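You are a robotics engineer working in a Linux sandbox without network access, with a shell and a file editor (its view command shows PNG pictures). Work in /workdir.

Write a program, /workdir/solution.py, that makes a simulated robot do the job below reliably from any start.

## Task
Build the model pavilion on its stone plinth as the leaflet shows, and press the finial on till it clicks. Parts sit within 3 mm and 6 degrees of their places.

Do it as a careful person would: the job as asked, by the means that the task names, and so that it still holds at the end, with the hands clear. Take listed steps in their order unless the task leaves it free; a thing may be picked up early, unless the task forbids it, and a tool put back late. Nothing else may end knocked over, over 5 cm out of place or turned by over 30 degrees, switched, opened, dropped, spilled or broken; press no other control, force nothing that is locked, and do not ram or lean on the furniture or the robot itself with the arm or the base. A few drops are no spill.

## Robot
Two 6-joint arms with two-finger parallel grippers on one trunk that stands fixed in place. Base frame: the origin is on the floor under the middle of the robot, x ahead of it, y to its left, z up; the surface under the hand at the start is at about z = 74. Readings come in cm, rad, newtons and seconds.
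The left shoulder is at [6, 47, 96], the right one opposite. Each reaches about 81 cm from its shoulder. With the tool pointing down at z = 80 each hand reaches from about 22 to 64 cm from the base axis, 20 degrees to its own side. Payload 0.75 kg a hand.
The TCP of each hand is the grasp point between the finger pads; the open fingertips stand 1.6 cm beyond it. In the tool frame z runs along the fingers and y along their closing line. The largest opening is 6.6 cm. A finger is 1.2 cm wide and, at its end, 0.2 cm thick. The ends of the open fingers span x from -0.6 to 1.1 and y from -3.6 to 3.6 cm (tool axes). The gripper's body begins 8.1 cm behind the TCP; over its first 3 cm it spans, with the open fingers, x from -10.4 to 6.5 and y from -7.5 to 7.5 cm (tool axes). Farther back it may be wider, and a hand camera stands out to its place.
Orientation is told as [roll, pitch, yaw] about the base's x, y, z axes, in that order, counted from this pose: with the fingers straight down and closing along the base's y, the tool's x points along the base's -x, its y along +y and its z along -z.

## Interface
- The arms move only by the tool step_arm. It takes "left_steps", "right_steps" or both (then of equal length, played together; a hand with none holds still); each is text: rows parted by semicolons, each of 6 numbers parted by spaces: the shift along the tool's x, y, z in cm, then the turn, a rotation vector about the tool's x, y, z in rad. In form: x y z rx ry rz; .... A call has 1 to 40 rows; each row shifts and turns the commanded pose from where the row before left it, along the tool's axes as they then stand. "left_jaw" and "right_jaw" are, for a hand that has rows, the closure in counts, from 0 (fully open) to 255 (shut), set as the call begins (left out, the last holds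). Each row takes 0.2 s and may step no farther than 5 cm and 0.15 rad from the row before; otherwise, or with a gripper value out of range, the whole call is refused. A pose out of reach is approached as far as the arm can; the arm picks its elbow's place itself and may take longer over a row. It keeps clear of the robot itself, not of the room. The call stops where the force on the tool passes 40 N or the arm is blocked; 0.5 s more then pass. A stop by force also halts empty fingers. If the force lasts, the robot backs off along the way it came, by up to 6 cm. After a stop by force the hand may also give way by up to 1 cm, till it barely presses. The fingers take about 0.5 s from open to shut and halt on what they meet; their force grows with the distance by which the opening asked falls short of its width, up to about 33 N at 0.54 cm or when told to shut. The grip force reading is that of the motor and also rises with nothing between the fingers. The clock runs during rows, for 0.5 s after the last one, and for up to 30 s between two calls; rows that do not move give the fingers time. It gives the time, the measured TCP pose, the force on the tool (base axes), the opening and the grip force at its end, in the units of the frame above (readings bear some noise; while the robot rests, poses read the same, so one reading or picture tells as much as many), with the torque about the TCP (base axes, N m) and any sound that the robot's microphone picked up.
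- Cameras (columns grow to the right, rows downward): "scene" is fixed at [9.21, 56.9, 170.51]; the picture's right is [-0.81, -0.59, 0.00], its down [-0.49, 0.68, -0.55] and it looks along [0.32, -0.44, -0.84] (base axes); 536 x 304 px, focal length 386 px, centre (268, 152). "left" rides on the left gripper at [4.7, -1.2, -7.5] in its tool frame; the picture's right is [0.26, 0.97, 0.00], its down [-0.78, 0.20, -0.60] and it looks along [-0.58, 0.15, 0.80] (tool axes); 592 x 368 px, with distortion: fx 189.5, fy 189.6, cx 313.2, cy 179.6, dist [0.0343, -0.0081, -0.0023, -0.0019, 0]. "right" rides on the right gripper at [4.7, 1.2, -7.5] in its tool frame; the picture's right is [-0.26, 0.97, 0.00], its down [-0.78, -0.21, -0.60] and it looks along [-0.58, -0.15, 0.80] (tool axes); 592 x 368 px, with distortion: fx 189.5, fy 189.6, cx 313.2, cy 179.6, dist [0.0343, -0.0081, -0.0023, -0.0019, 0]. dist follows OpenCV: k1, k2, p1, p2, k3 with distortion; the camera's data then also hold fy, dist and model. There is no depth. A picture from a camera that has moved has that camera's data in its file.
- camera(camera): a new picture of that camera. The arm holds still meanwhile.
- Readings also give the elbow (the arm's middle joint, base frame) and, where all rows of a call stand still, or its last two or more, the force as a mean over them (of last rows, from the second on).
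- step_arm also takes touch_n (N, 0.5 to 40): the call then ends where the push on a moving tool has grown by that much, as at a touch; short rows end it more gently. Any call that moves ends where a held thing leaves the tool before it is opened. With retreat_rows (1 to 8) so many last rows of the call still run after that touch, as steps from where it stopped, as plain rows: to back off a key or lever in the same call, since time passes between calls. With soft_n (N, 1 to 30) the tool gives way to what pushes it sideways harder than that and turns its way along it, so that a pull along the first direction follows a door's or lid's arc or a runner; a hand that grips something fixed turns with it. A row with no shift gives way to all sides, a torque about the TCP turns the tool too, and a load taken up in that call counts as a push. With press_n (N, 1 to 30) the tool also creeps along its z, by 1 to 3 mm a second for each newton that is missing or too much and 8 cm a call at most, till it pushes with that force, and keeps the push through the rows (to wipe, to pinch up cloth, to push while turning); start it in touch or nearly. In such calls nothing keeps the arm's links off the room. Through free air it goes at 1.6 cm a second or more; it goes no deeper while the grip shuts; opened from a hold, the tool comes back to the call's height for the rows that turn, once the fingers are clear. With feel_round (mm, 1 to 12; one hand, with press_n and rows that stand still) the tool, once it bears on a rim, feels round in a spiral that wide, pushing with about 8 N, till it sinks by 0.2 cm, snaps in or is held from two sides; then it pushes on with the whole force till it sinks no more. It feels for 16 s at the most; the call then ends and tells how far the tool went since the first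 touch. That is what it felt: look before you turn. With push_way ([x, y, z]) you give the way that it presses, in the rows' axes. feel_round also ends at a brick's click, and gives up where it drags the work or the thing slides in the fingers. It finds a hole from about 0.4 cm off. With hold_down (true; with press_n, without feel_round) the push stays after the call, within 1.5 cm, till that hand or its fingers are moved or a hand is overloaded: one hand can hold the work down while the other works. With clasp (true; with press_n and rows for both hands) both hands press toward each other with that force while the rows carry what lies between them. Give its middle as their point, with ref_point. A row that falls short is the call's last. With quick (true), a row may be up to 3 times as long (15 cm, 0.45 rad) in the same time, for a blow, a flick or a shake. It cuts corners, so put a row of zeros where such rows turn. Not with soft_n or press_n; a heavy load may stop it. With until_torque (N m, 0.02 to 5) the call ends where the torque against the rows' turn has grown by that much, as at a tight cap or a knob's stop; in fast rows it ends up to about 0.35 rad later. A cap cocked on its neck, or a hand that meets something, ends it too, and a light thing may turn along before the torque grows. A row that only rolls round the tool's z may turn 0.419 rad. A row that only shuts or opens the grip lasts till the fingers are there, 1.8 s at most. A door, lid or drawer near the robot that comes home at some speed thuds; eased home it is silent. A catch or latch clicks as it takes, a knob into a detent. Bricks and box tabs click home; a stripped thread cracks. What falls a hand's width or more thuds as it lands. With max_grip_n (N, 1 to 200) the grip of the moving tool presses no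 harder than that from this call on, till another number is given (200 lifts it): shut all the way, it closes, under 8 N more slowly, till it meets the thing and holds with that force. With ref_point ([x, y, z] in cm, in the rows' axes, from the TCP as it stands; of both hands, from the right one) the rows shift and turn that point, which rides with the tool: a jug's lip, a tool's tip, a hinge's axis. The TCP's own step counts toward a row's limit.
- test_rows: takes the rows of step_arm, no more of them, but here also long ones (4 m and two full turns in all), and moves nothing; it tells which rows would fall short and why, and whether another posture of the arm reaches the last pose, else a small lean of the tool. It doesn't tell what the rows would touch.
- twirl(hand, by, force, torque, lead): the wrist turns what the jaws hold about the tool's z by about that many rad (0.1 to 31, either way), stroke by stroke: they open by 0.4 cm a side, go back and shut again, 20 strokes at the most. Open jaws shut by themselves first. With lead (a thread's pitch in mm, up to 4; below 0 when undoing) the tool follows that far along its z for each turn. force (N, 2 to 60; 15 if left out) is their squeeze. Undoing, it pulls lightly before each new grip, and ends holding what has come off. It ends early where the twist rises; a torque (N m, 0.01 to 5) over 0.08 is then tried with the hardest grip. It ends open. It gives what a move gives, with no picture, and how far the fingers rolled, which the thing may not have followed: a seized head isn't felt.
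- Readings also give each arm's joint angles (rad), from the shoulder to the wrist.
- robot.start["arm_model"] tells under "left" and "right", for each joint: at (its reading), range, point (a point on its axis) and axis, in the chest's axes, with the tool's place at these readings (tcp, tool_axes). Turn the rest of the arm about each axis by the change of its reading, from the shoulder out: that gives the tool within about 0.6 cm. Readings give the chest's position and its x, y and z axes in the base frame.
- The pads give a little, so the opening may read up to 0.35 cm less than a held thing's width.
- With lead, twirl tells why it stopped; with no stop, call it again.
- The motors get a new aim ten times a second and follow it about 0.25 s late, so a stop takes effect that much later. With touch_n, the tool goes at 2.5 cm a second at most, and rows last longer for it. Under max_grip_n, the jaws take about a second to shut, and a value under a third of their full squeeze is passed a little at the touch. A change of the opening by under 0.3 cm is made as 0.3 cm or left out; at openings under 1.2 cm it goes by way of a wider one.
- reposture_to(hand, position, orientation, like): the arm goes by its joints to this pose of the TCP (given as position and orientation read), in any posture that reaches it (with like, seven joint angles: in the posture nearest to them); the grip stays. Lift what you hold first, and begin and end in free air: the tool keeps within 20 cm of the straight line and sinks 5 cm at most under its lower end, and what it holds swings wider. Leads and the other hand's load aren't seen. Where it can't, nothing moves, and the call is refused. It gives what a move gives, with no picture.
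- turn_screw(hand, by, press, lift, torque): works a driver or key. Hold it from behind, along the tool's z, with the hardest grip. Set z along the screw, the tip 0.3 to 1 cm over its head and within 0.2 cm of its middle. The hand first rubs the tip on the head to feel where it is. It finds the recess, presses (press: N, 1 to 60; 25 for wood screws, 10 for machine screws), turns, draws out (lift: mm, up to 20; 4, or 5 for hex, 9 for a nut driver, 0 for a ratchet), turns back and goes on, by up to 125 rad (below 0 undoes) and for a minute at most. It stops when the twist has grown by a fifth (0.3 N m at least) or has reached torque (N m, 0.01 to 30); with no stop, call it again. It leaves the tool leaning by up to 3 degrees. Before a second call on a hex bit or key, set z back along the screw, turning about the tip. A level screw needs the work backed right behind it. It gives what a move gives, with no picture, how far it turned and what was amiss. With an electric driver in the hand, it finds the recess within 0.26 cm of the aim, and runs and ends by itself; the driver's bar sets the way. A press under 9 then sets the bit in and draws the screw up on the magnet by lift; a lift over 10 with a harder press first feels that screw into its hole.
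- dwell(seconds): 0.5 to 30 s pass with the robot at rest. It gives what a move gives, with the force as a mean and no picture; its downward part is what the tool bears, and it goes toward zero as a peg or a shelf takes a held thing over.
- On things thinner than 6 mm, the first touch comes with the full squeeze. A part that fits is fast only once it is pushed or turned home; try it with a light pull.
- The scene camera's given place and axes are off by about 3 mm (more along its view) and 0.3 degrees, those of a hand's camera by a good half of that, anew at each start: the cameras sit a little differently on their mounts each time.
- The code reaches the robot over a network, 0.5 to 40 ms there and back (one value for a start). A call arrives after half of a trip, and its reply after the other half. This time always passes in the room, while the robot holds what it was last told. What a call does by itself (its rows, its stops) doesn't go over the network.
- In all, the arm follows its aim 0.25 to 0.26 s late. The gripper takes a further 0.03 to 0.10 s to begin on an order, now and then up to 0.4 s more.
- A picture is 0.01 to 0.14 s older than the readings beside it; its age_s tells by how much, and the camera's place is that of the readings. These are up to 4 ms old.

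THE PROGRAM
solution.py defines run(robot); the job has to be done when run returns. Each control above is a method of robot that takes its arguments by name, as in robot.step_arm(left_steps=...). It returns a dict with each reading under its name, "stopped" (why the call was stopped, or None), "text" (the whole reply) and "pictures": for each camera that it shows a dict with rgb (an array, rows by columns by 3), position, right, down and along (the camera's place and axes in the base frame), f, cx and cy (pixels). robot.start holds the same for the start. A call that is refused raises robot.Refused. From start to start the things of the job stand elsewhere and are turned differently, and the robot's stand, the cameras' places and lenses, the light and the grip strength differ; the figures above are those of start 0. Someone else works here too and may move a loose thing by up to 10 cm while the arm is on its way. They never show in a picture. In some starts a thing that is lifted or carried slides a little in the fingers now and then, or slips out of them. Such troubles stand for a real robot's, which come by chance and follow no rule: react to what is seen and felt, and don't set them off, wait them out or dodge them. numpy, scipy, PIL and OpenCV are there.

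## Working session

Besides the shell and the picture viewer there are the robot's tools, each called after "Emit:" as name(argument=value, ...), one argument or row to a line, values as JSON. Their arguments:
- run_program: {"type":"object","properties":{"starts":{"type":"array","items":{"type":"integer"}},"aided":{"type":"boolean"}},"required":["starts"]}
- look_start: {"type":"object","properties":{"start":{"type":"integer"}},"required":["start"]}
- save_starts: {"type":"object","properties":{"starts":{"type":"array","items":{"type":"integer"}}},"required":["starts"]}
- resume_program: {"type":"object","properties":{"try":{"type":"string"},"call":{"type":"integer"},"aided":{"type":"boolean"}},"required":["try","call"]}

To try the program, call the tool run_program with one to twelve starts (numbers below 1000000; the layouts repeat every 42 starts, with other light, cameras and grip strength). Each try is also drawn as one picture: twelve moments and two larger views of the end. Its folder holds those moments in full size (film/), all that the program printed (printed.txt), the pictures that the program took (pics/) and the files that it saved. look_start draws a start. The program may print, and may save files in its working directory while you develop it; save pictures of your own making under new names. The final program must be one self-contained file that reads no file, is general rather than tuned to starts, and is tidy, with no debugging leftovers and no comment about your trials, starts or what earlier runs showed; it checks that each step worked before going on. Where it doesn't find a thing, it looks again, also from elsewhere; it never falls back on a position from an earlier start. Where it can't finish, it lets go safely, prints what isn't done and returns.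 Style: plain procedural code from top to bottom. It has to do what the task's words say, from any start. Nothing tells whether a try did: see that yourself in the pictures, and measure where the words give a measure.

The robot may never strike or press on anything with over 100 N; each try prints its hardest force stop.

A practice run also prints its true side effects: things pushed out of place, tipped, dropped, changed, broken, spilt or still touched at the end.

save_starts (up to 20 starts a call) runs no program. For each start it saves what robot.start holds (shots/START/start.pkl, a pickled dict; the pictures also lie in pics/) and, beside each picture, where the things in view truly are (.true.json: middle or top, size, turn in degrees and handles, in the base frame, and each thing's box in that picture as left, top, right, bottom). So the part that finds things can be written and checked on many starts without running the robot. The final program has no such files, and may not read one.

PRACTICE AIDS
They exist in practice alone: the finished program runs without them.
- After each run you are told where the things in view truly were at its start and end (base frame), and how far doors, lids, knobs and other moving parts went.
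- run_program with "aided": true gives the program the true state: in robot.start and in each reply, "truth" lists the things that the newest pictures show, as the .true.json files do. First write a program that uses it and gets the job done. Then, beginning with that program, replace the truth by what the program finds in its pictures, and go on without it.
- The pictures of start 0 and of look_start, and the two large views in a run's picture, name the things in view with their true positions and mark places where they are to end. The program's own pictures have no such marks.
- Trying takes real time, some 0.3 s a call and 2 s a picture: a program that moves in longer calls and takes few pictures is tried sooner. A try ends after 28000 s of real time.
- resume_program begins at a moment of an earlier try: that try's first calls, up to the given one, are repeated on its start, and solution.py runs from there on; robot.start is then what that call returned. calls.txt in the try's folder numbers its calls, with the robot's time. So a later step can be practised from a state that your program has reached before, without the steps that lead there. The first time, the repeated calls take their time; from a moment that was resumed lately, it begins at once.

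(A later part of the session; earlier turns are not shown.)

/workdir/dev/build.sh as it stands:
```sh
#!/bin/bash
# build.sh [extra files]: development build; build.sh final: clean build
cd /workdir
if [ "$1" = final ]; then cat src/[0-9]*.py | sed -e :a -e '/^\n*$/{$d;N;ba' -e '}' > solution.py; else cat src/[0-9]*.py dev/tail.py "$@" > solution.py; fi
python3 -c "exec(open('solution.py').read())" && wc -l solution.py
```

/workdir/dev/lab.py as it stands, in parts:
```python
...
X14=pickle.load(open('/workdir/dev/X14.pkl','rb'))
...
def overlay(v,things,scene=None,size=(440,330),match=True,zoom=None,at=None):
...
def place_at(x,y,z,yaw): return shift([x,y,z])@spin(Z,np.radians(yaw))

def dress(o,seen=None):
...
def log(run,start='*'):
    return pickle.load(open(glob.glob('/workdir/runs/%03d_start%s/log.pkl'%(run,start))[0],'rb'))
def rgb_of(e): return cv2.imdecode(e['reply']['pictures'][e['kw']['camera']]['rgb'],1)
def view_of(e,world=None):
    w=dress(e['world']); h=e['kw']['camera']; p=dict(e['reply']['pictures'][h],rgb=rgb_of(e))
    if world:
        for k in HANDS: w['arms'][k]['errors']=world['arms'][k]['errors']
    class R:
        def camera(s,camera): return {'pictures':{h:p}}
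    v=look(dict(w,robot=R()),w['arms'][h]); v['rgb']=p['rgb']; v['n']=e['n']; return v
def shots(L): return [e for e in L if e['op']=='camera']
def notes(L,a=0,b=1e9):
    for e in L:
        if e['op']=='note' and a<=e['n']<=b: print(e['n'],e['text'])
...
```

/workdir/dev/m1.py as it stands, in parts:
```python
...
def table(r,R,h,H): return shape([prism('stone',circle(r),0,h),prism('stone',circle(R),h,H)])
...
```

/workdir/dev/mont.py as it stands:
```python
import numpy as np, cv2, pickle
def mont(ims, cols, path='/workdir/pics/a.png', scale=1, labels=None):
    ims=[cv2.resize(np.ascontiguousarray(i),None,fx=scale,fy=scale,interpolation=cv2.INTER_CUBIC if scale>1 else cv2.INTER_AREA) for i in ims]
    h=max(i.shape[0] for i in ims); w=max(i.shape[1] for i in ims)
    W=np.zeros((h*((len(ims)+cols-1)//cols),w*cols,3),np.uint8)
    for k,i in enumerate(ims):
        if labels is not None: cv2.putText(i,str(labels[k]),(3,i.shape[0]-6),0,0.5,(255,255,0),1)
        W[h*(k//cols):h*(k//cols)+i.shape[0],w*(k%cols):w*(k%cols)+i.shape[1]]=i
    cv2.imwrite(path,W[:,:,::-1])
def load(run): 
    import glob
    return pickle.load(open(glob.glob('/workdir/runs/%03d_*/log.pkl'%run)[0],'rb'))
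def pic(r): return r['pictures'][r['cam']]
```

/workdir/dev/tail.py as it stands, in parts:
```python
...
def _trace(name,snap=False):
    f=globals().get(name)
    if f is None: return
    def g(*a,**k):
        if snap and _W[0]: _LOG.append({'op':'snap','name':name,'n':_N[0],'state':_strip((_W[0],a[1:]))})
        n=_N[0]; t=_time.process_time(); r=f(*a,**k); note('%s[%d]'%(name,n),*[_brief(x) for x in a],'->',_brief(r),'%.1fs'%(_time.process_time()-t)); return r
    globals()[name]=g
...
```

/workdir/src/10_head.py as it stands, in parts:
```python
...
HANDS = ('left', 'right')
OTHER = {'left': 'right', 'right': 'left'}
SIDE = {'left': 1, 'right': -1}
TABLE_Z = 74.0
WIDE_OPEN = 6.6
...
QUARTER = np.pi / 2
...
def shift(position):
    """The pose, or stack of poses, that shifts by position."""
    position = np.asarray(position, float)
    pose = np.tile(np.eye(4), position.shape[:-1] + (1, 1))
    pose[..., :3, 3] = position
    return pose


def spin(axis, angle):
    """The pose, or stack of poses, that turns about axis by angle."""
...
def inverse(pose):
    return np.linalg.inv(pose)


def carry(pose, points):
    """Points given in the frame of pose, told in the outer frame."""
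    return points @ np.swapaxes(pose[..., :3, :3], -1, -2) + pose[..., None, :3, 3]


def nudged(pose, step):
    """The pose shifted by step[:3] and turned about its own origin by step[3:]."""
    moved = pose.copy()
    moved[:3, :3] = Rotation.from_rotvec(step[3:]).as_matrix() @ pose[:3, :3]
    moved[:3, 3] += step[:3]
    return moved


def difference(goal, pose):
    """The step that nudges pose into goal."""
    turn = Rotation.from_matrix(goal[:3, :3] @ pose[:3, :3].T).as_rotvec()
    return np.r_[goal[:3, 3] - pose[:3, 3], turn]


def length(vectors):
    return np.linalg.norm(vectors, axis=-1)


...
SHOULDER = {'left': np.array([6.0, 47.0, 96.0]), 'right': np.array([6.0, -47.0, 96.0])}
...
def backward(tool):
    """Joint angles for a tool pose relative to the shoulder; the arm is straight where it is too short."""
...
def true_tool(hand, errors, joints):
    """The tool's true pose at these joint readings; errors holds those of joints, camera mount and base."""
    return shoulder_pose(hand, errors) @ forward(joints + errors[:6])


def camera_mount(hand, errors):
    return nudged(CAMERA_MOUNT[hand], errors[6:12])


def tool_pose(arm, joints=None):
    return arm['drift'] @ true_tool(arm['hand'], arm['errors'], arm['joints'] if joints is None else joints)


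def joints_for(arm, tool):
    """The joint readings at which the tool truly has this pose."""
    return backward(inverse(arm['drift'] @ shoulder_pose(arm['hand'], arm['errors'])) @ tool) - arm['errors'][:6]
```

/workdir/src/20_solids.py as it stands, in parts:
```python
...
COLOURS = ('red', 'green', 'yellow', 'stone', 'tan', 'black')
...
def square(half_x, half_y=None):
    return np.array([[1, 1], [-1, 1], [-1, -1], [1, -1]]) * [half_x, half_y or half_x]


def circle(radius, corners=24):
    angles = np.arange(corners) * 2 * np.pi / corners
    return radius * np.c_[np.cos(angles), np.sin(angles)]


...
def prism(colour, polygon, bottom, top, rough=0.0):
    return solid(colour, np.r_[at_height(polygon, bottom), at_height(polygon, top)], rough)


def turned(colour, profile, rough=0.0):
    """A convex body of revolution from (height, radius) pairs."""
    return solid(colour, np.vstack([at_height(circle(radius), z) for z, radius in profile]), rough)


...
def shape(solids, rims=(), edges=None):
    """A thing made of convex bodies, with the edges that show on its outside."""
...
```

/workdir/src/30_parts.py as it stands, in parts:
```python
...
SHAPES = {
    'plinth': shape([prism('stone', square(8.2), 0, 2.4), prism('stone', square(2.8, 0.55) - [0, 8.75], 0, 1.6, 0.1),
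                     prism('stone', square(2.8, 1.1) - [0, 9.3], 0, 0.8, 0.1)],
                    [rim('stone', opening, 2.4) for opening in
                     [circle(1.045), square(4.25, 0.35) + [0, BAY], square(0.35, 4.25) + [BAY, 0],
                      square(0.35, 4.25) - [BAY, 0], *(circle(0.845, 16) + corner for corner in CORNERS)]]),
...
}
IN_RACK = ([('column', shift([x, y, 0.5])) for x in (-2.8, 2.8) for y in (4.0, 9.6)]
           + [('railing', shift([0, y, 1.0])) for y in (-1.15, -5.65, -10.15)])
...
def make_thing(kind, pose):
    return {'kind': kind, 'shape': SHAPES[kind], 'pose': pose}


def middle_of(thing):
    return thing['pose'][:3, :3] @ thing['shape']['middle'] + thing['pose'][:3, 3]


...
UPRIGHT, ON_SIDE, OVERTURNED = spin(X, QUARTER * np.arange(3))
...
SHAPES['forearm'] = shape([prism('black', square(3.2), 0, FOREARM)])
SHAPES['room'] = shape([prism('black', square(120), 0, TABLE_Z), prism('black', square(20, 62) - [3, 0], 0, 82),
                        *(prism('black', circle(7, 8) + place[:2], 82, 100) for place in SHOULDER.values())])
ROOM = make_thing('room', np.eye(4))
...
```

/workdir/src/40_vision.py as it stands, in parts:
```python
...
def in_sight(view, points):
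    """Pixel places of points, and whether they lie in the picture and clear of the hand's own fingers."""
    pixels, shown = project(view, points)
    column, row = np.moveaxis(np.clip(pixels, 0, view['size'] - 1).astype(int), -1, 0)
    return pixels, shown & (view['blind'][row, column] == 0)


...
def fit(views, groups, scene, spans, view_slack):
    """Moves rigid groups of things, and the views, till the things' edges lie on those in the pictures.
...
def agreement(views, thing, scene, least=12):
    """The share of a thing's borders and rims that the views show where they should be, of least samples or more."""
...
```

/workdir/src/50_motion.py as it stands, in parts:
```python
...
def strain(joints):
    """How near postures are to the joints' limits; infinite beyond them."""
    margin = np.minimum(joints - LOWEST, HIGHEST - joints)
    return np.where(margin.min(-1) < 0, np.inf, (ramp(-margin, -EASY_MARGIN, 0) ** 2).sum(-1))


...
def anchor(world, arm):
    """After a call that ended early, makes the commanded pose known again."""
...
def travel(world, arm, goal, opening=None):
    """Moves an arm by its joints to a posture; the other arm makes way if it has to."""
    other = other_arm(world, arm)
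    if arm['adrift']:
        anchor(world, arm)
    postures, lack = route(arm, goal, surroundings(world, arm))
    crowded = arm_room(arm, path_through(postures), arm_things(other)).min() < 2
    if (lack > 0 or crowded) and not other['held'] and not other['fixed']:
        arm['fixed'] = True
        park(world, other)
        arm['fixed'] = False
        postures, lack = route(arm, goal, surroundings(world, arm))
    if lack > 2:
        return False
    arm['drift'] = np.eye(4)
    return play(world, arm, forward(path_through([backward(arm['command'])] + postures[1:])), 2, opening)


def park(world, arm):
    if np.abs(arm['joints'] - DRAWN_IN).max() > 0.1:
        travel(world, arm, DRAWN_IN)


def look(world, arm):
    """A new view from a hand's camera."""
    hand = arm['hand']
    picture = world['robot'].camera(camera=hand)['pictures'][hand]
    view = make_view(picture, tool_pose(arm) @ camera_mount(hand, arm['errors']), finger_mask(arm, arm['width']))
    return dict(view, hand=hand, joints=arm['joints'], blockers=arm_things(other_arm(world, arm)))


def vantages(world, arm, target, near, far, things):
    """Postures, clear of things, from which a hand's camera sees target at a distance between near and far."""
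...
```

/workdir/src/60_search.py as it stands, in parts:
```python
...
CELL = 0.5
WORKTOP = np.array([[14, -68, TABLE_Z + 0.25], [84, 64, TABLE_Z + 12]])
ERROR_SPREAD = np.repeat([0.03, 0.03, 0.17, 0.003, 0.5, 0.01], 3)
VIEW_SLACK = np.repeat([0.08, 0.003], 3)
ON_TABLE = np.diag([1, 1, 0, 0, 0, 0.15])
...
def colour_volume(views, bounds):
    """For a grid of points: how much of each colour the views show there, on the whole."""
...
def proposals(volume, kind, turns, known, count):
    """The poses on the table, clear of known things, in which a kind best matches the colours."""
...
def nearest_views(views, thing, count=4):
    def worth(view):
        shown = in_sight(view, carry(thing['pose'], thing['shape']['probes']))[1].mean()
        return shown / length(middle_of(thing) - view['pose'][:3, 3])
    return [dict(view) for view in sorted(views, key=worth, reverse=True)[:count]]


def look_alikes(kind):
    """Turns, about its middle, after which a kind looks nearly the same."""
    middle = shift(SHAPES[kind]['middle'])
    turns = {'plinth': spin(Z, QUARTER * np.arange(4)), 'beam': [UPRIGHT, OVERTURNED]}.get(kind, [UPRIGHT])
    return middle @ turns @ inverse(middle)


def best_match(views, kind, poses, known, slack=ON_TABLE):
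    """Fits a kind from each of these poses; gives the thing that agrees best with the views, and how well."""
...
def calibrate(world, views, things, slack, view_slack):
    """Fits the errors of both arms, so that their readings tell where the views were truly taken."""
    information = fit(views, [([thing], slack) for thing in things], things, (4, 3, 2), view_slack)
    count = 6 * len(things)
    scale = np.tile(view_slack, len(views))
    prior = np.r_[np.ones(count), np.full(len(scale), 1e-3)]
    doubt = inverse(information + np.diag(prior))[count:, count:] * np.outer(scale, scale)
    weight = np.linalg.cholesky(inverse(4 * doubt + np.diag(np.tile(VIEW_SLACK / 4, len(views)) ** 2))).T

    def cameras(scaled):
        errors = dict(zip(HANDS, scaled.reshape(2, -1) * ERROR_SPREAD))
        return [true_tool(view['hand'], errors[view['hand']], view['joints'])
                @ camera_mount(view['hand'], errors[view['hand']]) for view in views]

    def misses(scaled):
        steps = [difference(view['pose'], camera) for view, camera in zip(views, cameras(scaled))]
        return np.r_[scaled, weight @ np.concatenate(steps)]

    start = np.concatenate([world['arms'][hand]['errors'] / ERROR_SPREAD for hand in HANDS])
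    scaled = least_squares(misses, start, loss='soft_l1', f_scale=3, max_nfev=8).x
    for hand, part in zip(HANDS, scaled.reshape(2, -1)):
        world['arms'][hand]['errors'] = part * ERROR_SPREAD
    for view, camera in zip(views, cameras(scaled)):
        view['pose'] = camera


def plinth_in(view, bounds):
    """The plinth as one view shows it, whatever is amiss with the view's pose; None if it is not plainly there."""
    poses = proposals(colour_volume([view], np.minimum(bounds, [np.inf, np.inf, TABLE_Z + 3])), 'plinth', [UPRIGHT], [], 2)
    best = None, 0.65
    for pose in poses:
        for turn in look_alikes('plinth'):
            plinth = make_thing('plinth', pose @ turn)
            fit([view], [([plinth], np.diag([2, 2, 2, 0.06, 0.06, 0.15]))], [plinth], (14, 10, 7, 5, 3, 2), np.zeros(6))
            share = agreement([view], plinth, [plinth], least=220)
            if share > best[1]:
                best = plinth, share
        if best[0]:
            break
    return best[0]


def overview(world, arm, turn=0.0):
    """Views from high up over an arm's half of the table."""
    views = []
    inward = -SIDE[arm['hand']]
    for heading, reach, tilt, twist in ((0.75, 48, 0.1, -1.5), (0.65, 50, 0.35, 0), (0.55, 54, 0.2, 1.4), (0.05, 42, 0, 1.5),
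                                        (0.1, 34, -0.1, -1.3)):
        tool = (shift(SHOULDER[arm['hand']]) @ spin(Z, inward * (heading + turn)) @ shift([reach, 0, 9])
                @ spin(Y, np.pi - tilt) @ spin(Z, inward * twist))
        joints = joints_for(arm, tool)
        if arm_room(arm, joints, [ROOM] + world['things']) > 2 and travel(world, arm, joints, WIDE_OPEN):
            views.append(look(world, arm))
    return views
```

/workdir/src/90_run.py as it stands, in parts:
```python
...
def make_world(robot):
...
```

View /workdir/pics/a.png

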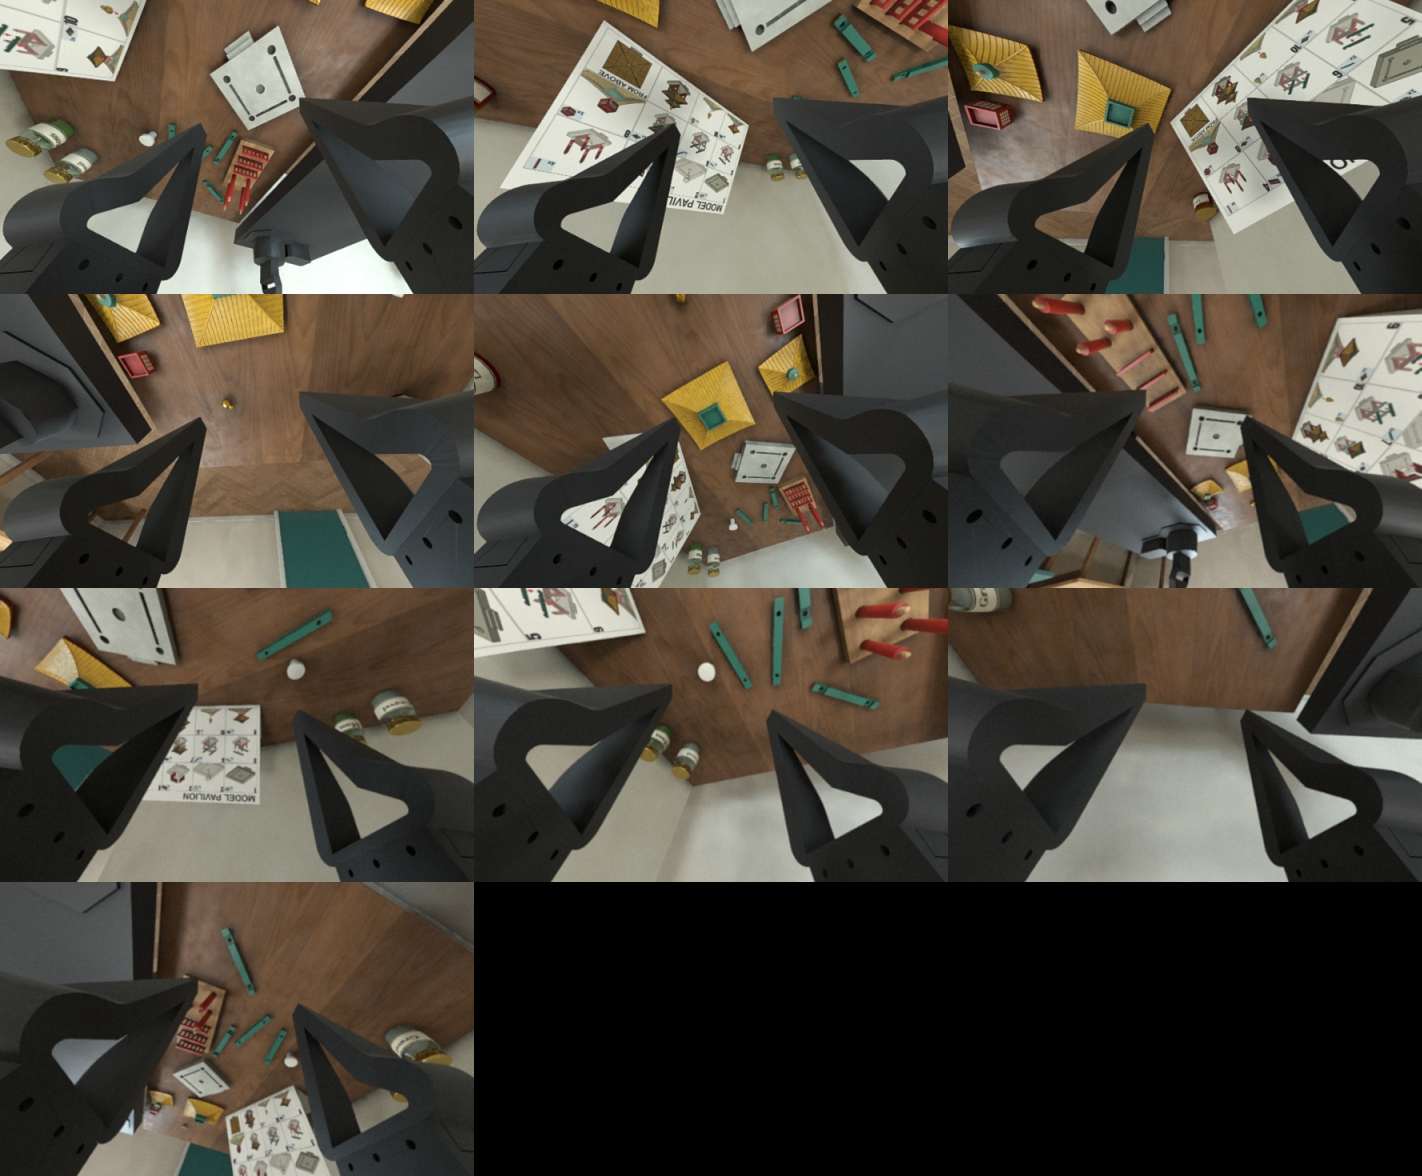

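```bash
cd /workdir && python3 - <<'E'
s=open('src/30_parts.py').read()
a=s.index("SHAPES['room']"); b=s.index("ROOM =")
s=s[:a]+'''SHAPES['room'] = shape([prism('black', square(120), 0, TABLE_Z), prism('black', square(20, 64) - [2.7, 0], 0, 84.5),
                        *(prism('black', circle(radius, 8) + place[:2], 84, top)
                          for place in SHOULDER.values() for radius, top in ((10.5, 88.5), (7, 100)))])
SHAPES['unseen'] = shape([prism('black', square(120), 0, TABLE_Z + 12)])
'''+s[b:]
open('src/30_parts.py','w').write(s)
s=open('src/60_search.py').read()
a=s.index("def overview")
s=s[:a]+'''def around(place, reach, height):
    """The bounds of the space over the table near a place."""
    return np.clip([np.r_[place[:2] - reach, 0], np.r_[place[:2] + reach, TABLE_Z + height]], *WORKTOP)


def overview(world, offset):
    """Views from high up over the whole table."""
    views = []
    for hand, arm in world['arms'].items():
        for x, y, yaw in ((44, 46, -1.3), (45, 28, -1.3), (42, 9, -1.3), (49, 20, 0.1), (34, 22, 0.1)):
            joints = joints_for(arm, shift(offset + [x, SIDE[hand] * y, 105]) @ spin(Z, SIDE[hand] * yaw)
                                @ spin(Y, np.pi + 0.15))
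            if strain(joints) < 3 and travel(world, arm, joints, WIDE_OPEN):
                views.append(look(world, arm))
    return views


def views_around(world, arm, target, count, near, far):
    """Views of a place from postures that differ as much as may be."""
    postures = vantages(world, arm, target, near, far, [ROOM] + world['things'])
    chosen = [arm['joints']]
    for _ in range(min(count, len(postures))):
        apart = length((postures[:, None] - chosen) * [4, 2, 1.5, 1, 1, 0.6]).min(1)
        chosen.append(postures[apart.argmax()])
    return [look(world, arm) for joints in sorted(chosen[1:], key=lambda joints: joints[5])
            if travel(world, arm, joints, WIDE_OPEN)]


def calibrate_on_plinth(world, views):
    """Finds the plinth and calibrates both arms on views of it, which are added to views."""
    volume = colour_volume(views, around(np.zeros(3), 200, 8))
    world['things'] = [make_thing('unseen', np.eye(4))]
    world['things'] += [make_thing('leaflet', pose) for pose in proposals(volume, 'leaflet', [UPRIGHT], [], 1)]
    sightings = (plinth_in(view, pose) for pose in proposals(volume, 'plinth', [UPRIGHT], [], 4)
                 for view in nearest_views(views, make_thing('plinth', pose), 3))
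    plinth = next(filter(None, sightings), None)
    if plinth is None:
        return None
    for hand in HANDS[::-1]:
        park(world, world['arms'][OTHER[hand]])
        views += views_around(world, world['arms'][hand], middle_of(plinth), 5, 22, 34)
    sound = []
    for view in views:
        seen = plinth_in(view, plinth['pose'])
        if seen:
            view['pose'] = plinth['pose'] @ inverse(seen['pose']) @ view['pose']
            sound.append(view)
    if min(sum(view['hand'] == hand for view in sound) for hand in HANDS) < 4:
        return None
    for _ in range(2):
        calibrate(world, sound, [plinth], 2 * ON_TABLE, 10 * VIEW_SLACK)
    for view in views:
        view['pose'] = camera_pose(view['hand'], world['arms'][view['hand']]['errors'], view['joints'])
    return plinth if min(agreement([view], plinth, [plinth]) for view in sound) > 0.5 else None


def survey(world, offset):
    """Calibrates the arms and finds the things on the table; tells whether the calibration is sound."""
    views = overview(world, offset)
    plinth = world['plinth'] = calibrate_on_plinth(world, views)
    if plinth is None:
        return False
    volume = colour_volume(views, WORKTOP)
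    things = [plinth]
    for kind in ('leaflet', 'full rack', 'large roof', 'small roof', 'lantern', 'table', 'finial') + ('beam',) * 4:
        poses = proposals(volume, kind, [ON_SIDE, UPRIGHT] if kind == 'finial' else [UPRIGHT], things, 4)
        thing, share = best_match(views, kind, poses, things)
        if share < 0.3 and kind != 'leaflet':
            continue
        if kind == 'full rack':
            things += [make_thing(name, thing['pose'] @ place) for name, place in [('rack', UPRIGHT)] + IN_RACK]
        elif thing:
            things.append(thing)
    calibrate(world, views, [thing for thing in things if thing['kind'] != 'leaflet'], 0.3 * ON_TABLE, 3 * VIEW_SLACK)
    world['things'] = things
    return True


'''
s=s.replace('''def plinth_in(view, bounds):''','def plinth_in(view, guess):')
s=s.replace('''    poses = proposals(colour_volume([view], np.minimum(bounds, [np.inf, np.inf, TABLE_Z + 3])), 'plinth', [UPRIGHT], [], 2)
''','''    if in_sight(view, carry(guess, SHAPES['plinth']['probes']))[1].mean() < 0.5:
        return None
    poses = proposals(colour_volume([view], around(guess[:3, 3], 22, 2.6)), 'plinth', [UPRIGHT], [], 2)
''')
a=s.index("    doubt = inverse(information"); b=s.index("def plinth_in")
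s=s[:a]+'''    doubt = inverse(information + np.diag(prior))
    view_doubt = 4 * doubt[count:, count:] * np.outer(scale, scale) + np.diag(np.tile(VIEW_SLACK / 4, len(views)) ** 2)
    weight = np.linalg.cholesky(inverse(view_doubt)).T

    def view_steps(scaled):
        errors = dict(zip(HANDS, scaled.reshape(2, -1) * ERROR_SPREAD))
        return np.concatenate([difference(camera_pose(view['hand'], errors[view['hand']], view['joints']), view['pose'])
                               for view in views])

    start = np.concatenate([world['arms'][hand]['errors'] / ERROR_SPREAD for hand in HANDS])
    best = least_squares(lambda scaled: np.r_[scaled, weight @ view_steps(scaled)], start, max_nfev=6, method='lm').x
    for hand, scaled in zip(HANDS, best.reshape(2, -1)):
        world['arms'][hand]['errors'] = scaled * ERROR_SPREAD
    steps = view_steps(best)
    for view, step in zip(views, steps.reshape(-1, 6)):
        view['pose'] = nudged(view['pose'], step)
    following = doubt[:count, count:] @ np.linalg.solve(doubt[count:, count:], steps / scale)
    for thing, step in zip(things, following.reshape(-1, 6)):
        thing['pose'] = nudged(thing['pose'], slack @ step)


'''.replace("max_nfev=6, method='lm'","method='lm', ftol=1e-4")+s[b:]
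open('src/60_search.py','w').write(s)
s=open('src/10_head.py').read()
s=s.replace('''def tool_pose(''','''def camera_pose(hand, errors, joints):
    return true_tool(hand, errors, joints) @ camera_mount(hand, errors)


def tool_pose(''')
open('src/10_head.py','w').write(s)
s=open('src/50_motion.py').read()
s=s.replace("    if arm['adrift']:\n        anchor(world, arm)\n    postures, lack","    if arm['adrift']:\n        anchor(world, arm)\n    postures, lack")
open('src/50_motion.py','w').write(s)
E
cat > dev/x1.py <<'E'
for _n in 'plinth_in best_match calibrate colour_volume proposals survey'.split(): _trace(_n)
def trial(robot):
    world=make_world(robot)
    print(survey(world,np.zeros(3)),len(world['things']))
E
dev/build.sh dev/x1.py
```

```text
1019 solution.py
```

Emit:
run_program(
  starts=[14],
)

```text
start 14: the program ran to its end; ended at 102 s after 36 calls; force stops 0; side effects: none; picture: runs/013_start14/film.png
truly, at the start (base frame, cm): stone plinth middle [39.3, -9.1, 75.2], turned 55.0 degrees; pavilion column middle [32.5, 28.8, 80.2], turned -86.0 degrees; pavilion column middle [32.9, 23.2, 80.2], turned -86.0 degrees; pavilion column middle [26.9, 28.4, 80.2], turned -86.0 degrees; pavilion column middle [27.3, 22.8, 80.2], turned -86.0 degrees; pavilion railing middle [30.5, 17.8, 77.1], turned 4.0 degrees; pavilion railing middle [30.8, 13.3, 77.1], turned 4.0 degrees; pavilion railing middle [31.2, 8.8, 77.1], turned 4.0 degrees; model table middle [61.7, 19.3, 75.9], turned 143.0 degrees; pavilion beam middle [36.2, 38.4, 74.7], turned -43.0 degrees; pavilion beam middle [39.9, 13.7, 74.7], turned -96.0 degrees; pavilion beam middle [46.4, 22.1, 74.7], turned -108.0 degrees; pavilion beam middle [55.6, 19.7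, 74.7], turned -84.0 degrees; large pavilion roof middle [44.9, -33.4, 76.6], turned -88.0 degrees; pavilion lantern middle [22.8, -44.3, 75.9], turned 4.0 degrees; small pavilion roof middle [24.5, -34.1, 76.7], turned -79.0 degrees
truly, at the end (base frame, cm): stone plinth middle [39.3, -9.1, 75.2], turned 55.0 degrees; pavilion column middle [32.5, 28.8, 80.2], turned -86.0 degrees; pavilion column middle [32.9, 23.2, 80.2], turned -86.0 degrees; pavilion column middle [26.9, 28.4, 80.2], turned -86.0 degrees; pavilion column middle [27.3, 22.8, 80.2], turned -86.0 degrees; pavilion railing middle [30.5, 17.8, 77.1], turned 4.0 degrees; pavilion railing middle [30.8, 13.3, 77.1], turned 4.0 degrees; pavilion railing middle [31.2, 8.8, 77.1], turned 4.0 degrees; model table middle [61.7, 19.3, 75.9], turned 143.0 degrees; pavilion beam middle [36.2, 38.4, 74.7], turned -43.0 degrees; pavilion beam middle [39.9, 13.7, 74.7], turned -96.0 degrees; pavilion beam middle [46.4, 22.1, 74.7], turned -108.0 degrees; pavilion beam middle [55.6, 19.7, 74.7], turned -84.0 degrees; large pavilion roof middle [44.9, -33.4, 76.6], turned -88.0 degrees; pavilion lantern middle [22.8, -44.3, 75.9], turned 4.0 degrees; small pavilion roof middle [24.5, -34.1, 76.7], turned -79.0 degrees
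False 2
calls 36 pictures 16 cpu 17 real 74
```

```bash
cd /workdir/dev && cat > t.py <<'E'
from lab import *
L=log(13); notes(L)
w=L[-1]['state'][0]
for t in w['things']: dress(t); print(t['kind'],middle_of(t),Rotation.from_matrix(t['pose'][:3,:3]).as_euler('xyz',True))
for h in HANDS: print(w['arms'][h]['errors'],'\n',X14[h])
mont([rgb_of(e) for e in shots(L)],4,scale=.6)
E
python3 t.py
```

```text
14 colour_volume[14] [6] [[ 14.   -68.    74.25]
 [ 84.    64.    82.  ]] -> {} 1.3s
14 proposals[14] {} leaflet [1] [0] 1 -> [1] 0.3s
14 proposals[14] {} plinth [1] [0] 4 -> [4] 0.9s
14 colour_volume[14] [1] [[ 16.13 -29.83  74.25]
 [ 60.13  14.17  76.6 ]] -> {} 0.0s
14 proposals[14] {} plinth [1] [0] 2 -> [2] 0.0s
14 plinth_in[14] right . -> plinth@[38.6 -7.9 74. ] 0.2s
36 colour_volume[36] [1] [[ 16.56 -29.87  74.25]
 [ 60.56  14.13  76.6 ]] -> {} 0.0s
36 proposals[36] {} plinth [1] [0] 2 -> [2] 0.0s
36 plinth_in[36] left . -> plinth@[40.8 -9.2 74.4] 0.3s
36 colour_volume[36] [1] [[ 16.56 -29.87  74.25]
 [ 60.56  14.13  76.6 ]] -> {} 0.0s
36 proposals[36] {} plinth [1] [0] 2 -> [2] 0.0s
36 plinth_in[36] left . -> plinth@[39.9 -9.7 74.4] 0.2s
36 colour_volume[36] [1] [[ 16.56 -29.87  74.25]
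 [ 60.56  14.13  76.6 ]] -> {} 0.0s
36 proposals[36] {} plinth [1] [0] 2 -> [2] 0.0s
36 plinth_in[36] left . -> plinth@[40.  -9.6 74.6] 0.2s
36 colour_volume[36] [1] [[ 16.56 -29.87  74.25]
 [ 60.56  14.13  76.6 ]] -> {} 0.0s
36 proposals[36] {} plinth [1] [0] 2 -> [2] 0.0s
36 plinth_in[36] right . -> plinth@[39.2 -7.  74. ] 0.2s
36 colour_volume[36] [1] [[ 16.56 -29.87  74.25]
 [ 60.56  14.13  76.6 ]] -> {} 0.0s
36 proposals[36] {} plinth [1] [0] 2 -> [2] 0.0s
36 plinth_in[36] right . -> plinth@[38.7 -7.3 73.8] 0.2s
36 colour_volume[36] [1] [[ 16.56 -29.87  74.25]
 [ 60.56  14.13  76.6 ]] -> {} 0.0s
36 proposals[36] {} plinth [1] [0] 2 -> [2] 0.0s
36 plinth_in[36] right . -> plinth@[38.6 -7.9 74. ] 0.3s
36 colour_volume[36] [1] [[ 16.56 -29.87  74.25]
 [ 60.56  14.13  76.6 ]] -> {} 0.0s
36 proposals[36] {} plinth [1] [0] 2 -> [2] 0.0s
36 plinth_in[36] right . -> plinth@[37.8 -9.  73.2] 0.3s
36 colour_volume[36] [1] [[ 16.56 -29.87  74.25]
 [ 60.56  14.13  76.6 ]] -> {} 0.0s
36 proposals[36] {} plinth [1] [0] 2 -> [2] 0.1s
36 plinth_in[36] right . -> None 0.6s
36 colour_volume[36] [1] [[ 16.56 -29.87  74.25]
 [ 60.56  14.13  76.6 ]] -> {} 0.0s
36 proposals[36] {} plinth [1] [0] 2 -> [2] 0.1s
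36 plinth_in[36] right . -> plinth@[38.1 -8.2 73.5] 0.3s
36 colour_volume[36] [1] [[ 16.56 -29.87  74.25]
 [ 60.56  14.13  76.6 ]] -> {} 0.0s
36 proposals[36] {} plinth [1] [0] 2 -> [2] 0.0s
36 plinth_in[36] right . -> plinth@[38.  -8.6 73.4] 0.3s
36 colour_volume[36] [1] [[ 16.56 -29.87  74.25]
 [ 60.56  14.13  76.6 ]] -> {} 0.0s
36 proposals[36] {} plinth [1] [0] 2 -> [2] 0.0s
36 plinth_in[36] right . -> plinth@[37.9 -8.9 73.3] 0.3s
36 colour_volume[36] [1] [[ 16.56 -29.87  74.25]
 [ 60.56  14.13  76.6 ]] -> {} 0.0s
36 proposals[36] {} plinth [1] [0] 2 -> [2] 0.1s
36 plinth_in[36] left . -> plinth@[38.8 -9.1 74. ] 0.5s
36 colour_volume[36] [1] [[ 16.56 -29.87  74.25]
 [ 60.56  14.13  76.6 ]] -> {} 0.0s
36 proposals[36] {} plinth [1] [0] 2 -> [2] 0.0s
36 plinth_in[36] left . -> plinth@[37.6 -9.9 73.5] 0.3s
36 colour_volume[36] [1] [[ 16.56 -29.87  74.25]
 [ 60.56  14.13  76.6 ]] -> {} 0.0s
36 proposals[36] {} plinth [1] [0] 2 -> [2] 0.1s
36 plinth_in[36] left . -> plinth@[38.1 -9.4 74.6] 0.3s
36 colour_volume[36] [1] [[ 16.56 -29.87  74.25]
 [ 60.56  14.13  76.6 ]] -> {} 0.0s
36 proposals[36] {} plinth [1] [0] 2 -> [2] 0.0s
36 plinth_in[36] left . -> plinth@[38.1 -7.4 73. ] 0.3s
36 colour_volume[36] [1] [[ 16.56 -29.87  74.25]
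 [ 60.56  14.13  76.6 ]] -> {} 0.0s
36 proposals[36] {} plinth [1] [0] 2 -> [2] 0.1s
36 plinth_in[36] left . -> None 0.4s
36 calibrate[36]  [14] [1] . [0.8  0.8  0.8  0.03 0.03 0.03] -> None 1.8s
36 calibrate[36]  [14] [1] . [0.8  0.8  0.8  0.03 0.03 0.03] -> None 1.1s
36 survey[0]  [0. 0. 0.] -> False 16.0s
unseen [ 0.  0. 43.] [0. 0. 0.]
leaflet [ 19.5  -49.    86.85] [  0.   0. -90.]
[  0.726  -0.097   0.02    0.047   0.021   0.031   1.179   0.246  -1.212   0.005  -0.001  -0.001 -23.875 -11.762  -1.005  -0.02    0.076   0.081] 
 [-0.01  -0.006 -0.002  0.01   0.031  0.026  0.106  0.161  0.087 -0.001 -0.003 -0.     0.928  0.27   0.132  0.004  0.007 -0.001]
[ 0.458  0.117 -0.051 -0.054 -0.065 -0.054 -0.712 -3.735 -2.333 -0.038  0.045  0.005 23.706 11.928  0.805  0.045 -0.142  0.051] 
 [-0.     0.006 -0.009 -0.017  0.016 -0.007  0.13   0.017 -0.105 -0.001  0.001 -0.    -0.125  0.325 -0.094  0.001 -0.001 -0.   ]
```

View /workdir/pics/a.png

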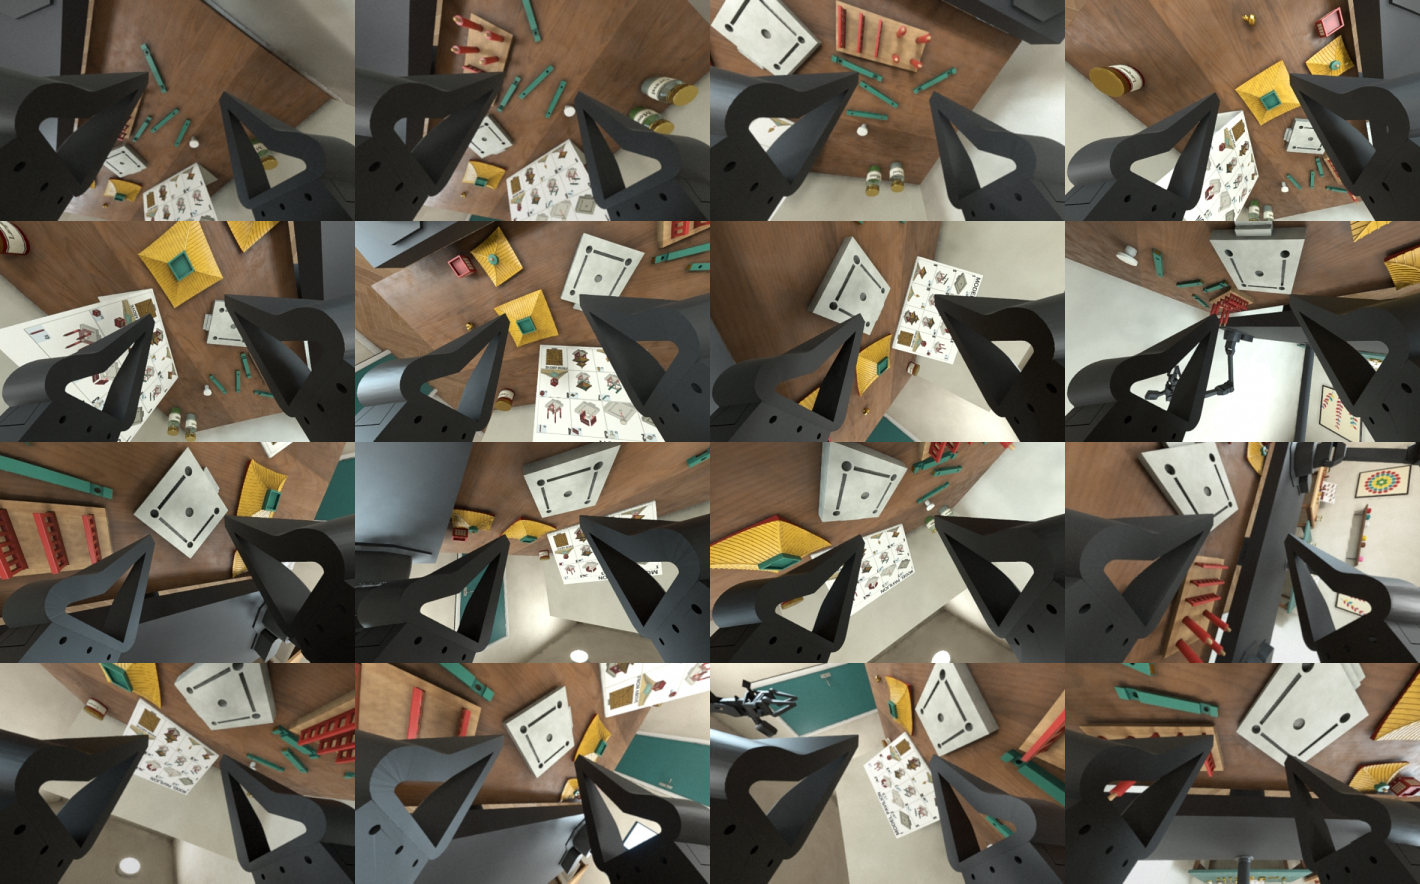

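```bash
cd /workdir && python3 - <<'E'
s=open('src/30_parts.py').read()
s=s.replace('''IN_RACK =''','''SHAPES['leaflet']['marks'] = np.array([[x, y, z, COLOURS.index('stone'), 1 if y > 0 and abs(x) < 21 else -1]
                                       for x in np.arange(-26, 27, 2) for y, z in ((-3, 0.3), (1, 1.5), (3, 5))])
IN_RACK =''')
open('src/30_parts.py','w').write(s)
s=open('src/60_search.py').read()
s=s.replace("WORKTOP = np.array([[14, -68, TABLE_Z + 0.25], [84, 64, TABLE_Z + 12]])","WORKTOP = np.array([[14, -72, TABLE_Z + 0.25], [92, 68, TABLE_Z + 12]])")
a=s.index("def plinth_in"); b=s.index("def around")
s=s[:a]+'''def plinth_in(view, guess):
    """The plinth as one view shows it, whatever is amiss with the view's pose; None if it is not plainly there."""
    if in_sight(view, carry(guess, SHAPES['plinth']['probes']))[1].mean() < 0.5:
        return None
    for pose in proposals(colour_volume([view], around(guess[:3, 3], 22, 2.6)), 'plinth', [UPRIGHT], [], 3):
        plinth = make_thing('plinth', max(pose @ look_alikes('plinth'), key=lambda turned: turned[:3, 0] @ guess[:3, 0]))
        fit([view], [([plinth], np.diag([2, 2, 2, 0.06, 0.06, 0.15]))], [plinth], (14, 10, 7, 5, 3, 2), np.zeros(6))
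        if agreement([view], plinth, [plinth], least=200) > 0.6:
            return plinth
    return None


'''+s[b:]
s=s.replace('''    """Turns, about its middle, after which a kind looks nearly the same."""
    middle = shift(SHAPES[kind]['middle'])
    turns = {'plinth': spin(Z, QUARTER * np.arange(4)), 'beam': [UPRIGHT, OVERTURNED]}.get(kind, [UPRIGHT])
    return middle @ turns @ inverse(middle)''','''    """Turns after which a kind looks nearly the same."""
    return {'plinth': spin(Z, QUARTER * np.arange(4)), 'beam': [UPRIGHT, shift(1.4 * Z) @ OVERTURNED]}.get(kind, [UPRIGHT])''')
a=s.index("        for x, y, yaw in (("); b=s.index("            if strain(joints) < 3")
s=s[:a]+'''        for heading, reach, tilt, twist in ((-0.1, 38, 0, -1.4), (0.4, 43, 0, -0.9), (0.8, 48, 0.05, -0.8),
                                            (0.55, 50, 0.1, 0.4), (0.75, 36, -0.1, 0.8)):
            joints = backward(spin(Z, -SIDE[hand] * (heading + offset)) @ shift([reach, 0, 9])
                              @ spin(Y, np.pi - tilt) @ spin(Z, -SIDE[hand] * twist))
'''+s[b:]
s=s.replace("if strain(joints) < 3 and travel","if travel")
s=s.replace('''    for _ in range(2):
        calibrate(world, sound, [plinth], 2 * ON_TABLE, 10 * VIEW_SLACK)
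''','''    plinth = max((make_thing('plinth', pose) for pose in plinth['pose'] @ look_alikes('plinth')),
                 key=lambda thing: agreement(sound, thing, [thing]))
    for _ in range(2):
        calibrate(world, sound, [plinth], 2 * ON_TABLE, 10 * VIEW_SLACK)
''')
s=s.replace('''    if plinth is None:
        return None
    for hand in HANDS[::-1]:''','''    if plinth is None:
        return None
    (cosine, _, _, x), (sine, _, _, y) = plinth['pose'][:2]
    plinth['pose'] = shift([x, y, TABLE_Z]) @ spin(Z, np.arctan2(sine, cosine))
    for hand in HANDS[::-1]:''')
open('src/60_search.py','w').write(s)
E
cat >> dev/lab.py <<'E'
def resurvey(L,G):
    """runs survey again on logged pictures"""
    S=shots(L); w=dress(pickle.loads(pickle.dumps(S[0]['world']))); w['things']=[]
    S=[e for e in S if len(e['world']['things'])<3][:20]
    V=[view_of(e,w) for e in S]; first=[v for v,e in zip(V,S) if not e['world']['things']]
    keep={k:G[k] for k in ('overview','views_around','park')}
    G['overview']=lambda *a:list(first); G['park']=lambda *a:None
    G['views_around']=lambda w,arm,*a:[v for v in V[len(first):] if v['hand']==arm['hand']]
    ok=survey(w,0); G.update(keep)
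    return ok,w,V
G=globals()
def eul(T): return Rotation.from_matrix(T[:3,:3]).as_euler('xyz',True)
E
cd dev; cat > t.py <<'E'
from lab import *
L=log(13); t0=time.time()
ok,w,V=resurvey(L,G); print(ok,time.time()-t0)
for t in w['things']: print(t['kind'],middle_of(t),eul(t['pose']),round(agreement(nearest_views(V,t),t,w['things']),2))
for h in HANDS: print(w['arms'][h]['errors'],'\n',X14[h])
E
python3 t.py
```

```text
True 25.103371143341064
plinth [39.051 -8.879 75.2  ] [ 0.     0.    55.638] 0.87
leaflet [ 71.11  -15.685  86.85 ] [   0.       0.    -109.753] 0.37
large roof [ 44.698 -32.948  76.6  ] [   0.       0.    -177.747] 0.77
small roof [ 24.459 -33.833  76.7  ] [   0.       0.    -168.825] 0.82
lantern [ 22.761 -44.099  75.9  ] [  0.      0.    -85.652] 0.48
table [61.281 19.717 75.925] [  0.      0.    -19.096] 0.78
finial [ 40.168 -55.43   75.145] [90.    -0.    42.625] 0.36
beam [45.957 22.357 74.7  ] [180.      0.     72.135] 0.75
beam [55.18  20.042 74.7  ] [-180.       0.     -83.161] 0.8
beam [35.599 38.699 74.7  ] [  0.      0.    -42.593] 0.63
beam [39.563 13.938 74.7  ] [ 0.     0.    84.187] 0.56
[ 0.002 -0.004 -0.002  0.01   0.031  0.027  0.119  0.153  0.067 -0.001 -0.002  0.    -0.053  0.045  0.059  0.001  0.007  0.   ] 
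 [-0.01  -0.006 -0.002  0.01   0.031  0.026  0.106  0.161  0.087 -0.001 -0.003 -0.     0.928  0.27   0.132  0.004  0.007 -0.001]
[ 0.01   0.004 -0.007 -0.019  0.015 -0.006  0.101  0.008 -0.072 -0.002  0.    -0.     0.036  0.17  -0.127  0.001  0.     0.001] 
 [-0.     0.006 -0.009 -0.017  0.016 -0.007  0.13   0.017 -0.105 -0.001  0.001 -0.    -0.125  0.325 -0.094  0.001 -0.001 -0.   ]
```

```bash
cd /workdir/dev; cat > t.py <<'E'
from lab import *
import cProfile,pstats
L=log(13); t0=time.time()
pr=cProfile.Profile(); pr.enable()
ok,w,V=resurvey(L,G); pr.disable(); pstats.Stats(pr).sort_stats('cumtime').print_stats('src',14)
vol=colour_volume(V,WORKTOP)
P=proposals(vol,'full rack',[UPRIGHT],w['things'],4); print([(p[:2,3],eul(p)[2]) for p in P])
v=vol['values']; ims=[(255*np.stack([v[0,:,:,k]+v[2,:,:,k]+v[3,:,:,k],v[1,:,:,k]+v[2,:,:,k]+v[3,:,:,k],v[4,:,:,k]+v[3,:,:,k]],-1).clip(0,1)).astype(np.uint8)[::-1,::-1] for k in (2,8)]
ims=[cv2.resize(i,None,fx=2,fy=2) for i in ims]
t=make_thing('full rack',place_at(30,19,74,4.5)); print(best_match(V,'full rack',[t['pose']],w['things'])[1])
t=best_match(V,'full rack',[t['pose']],w['things'])[0]
ims+=[overlay(v,[t],size=(560,312)) for v in nearest_views(V,t)]
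mont(ims,2)
E
python3 t.py | grep -v "^$" | cut -c1-170
```

```text
         2926488 function calls (2924865 primitive calls) in 28.279 seconds
   Ordered by: cumulative time
   List reduced from 347 to 58 due to restriction <'src'>
   List reduced from 58 to 14 due to restriction <14>
   ncalls  tottime  percall  cumtime  percall filename:lineno(function)
        1    0.004    0.004   27.864   27.864 /workdir/src/60_search.py:179(survey)
       30    4.316    0.144    9.210    0.307 /workdir/src/60_search.py:25(proposals)
        1    0.003    0.003    8.432    8.432 /workdir/src/60_search.py:147(calibrate_on_plinth)
       67    0.891    0.013    8.063    0.120 /workdir/src/40_vision.py:145(fit)
       19    0.840    0.044    7.172    0.377 /workdir/src/60_search.py:11(colour_volume)
        3    0.002    0.001    5.086    1.695 /workdir/src/60_search.py:79(calibrate)
     2166    0.450    0.000    4.745    0.002 /workdir/src/40_vision.py:56(in_sight)
     9238    3.625    0.000    4.612    0.000 /workdir/src/40_vision.py:3(project)
       11    0.002    0.000    4.339    0.394 /workdir/src/60_search.py:63(best_match)
     1528    0.921    0.001    3.794    0.002 /workdir/src/40_vision.py:115(match_edges)
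     1528    0.491    0.000    3.579    0.002 /workdir/src/40_vision.py:84(outline)
    12417    0.032    0.000    2.764    0.000 /workdir/src/40_vision.py:18(sample)
       17    0.002    0.000    2.685    0.158 /workdir/src/60_search.py:106(plinth_in)
      410    0.019    0.000    2.005    0.005 /workdir/src/60_search.py:89(view_steps)
[(array([ 51., -67.]), np.float64(90.0)), (array([ 46.5, -67. ]), np.float64(-90.0)), (array([ 53., -67.]), np.float64(90.0)), (array([ 48.5, -67. ]), np.float64(82.5))]
0.7687732342007435
```

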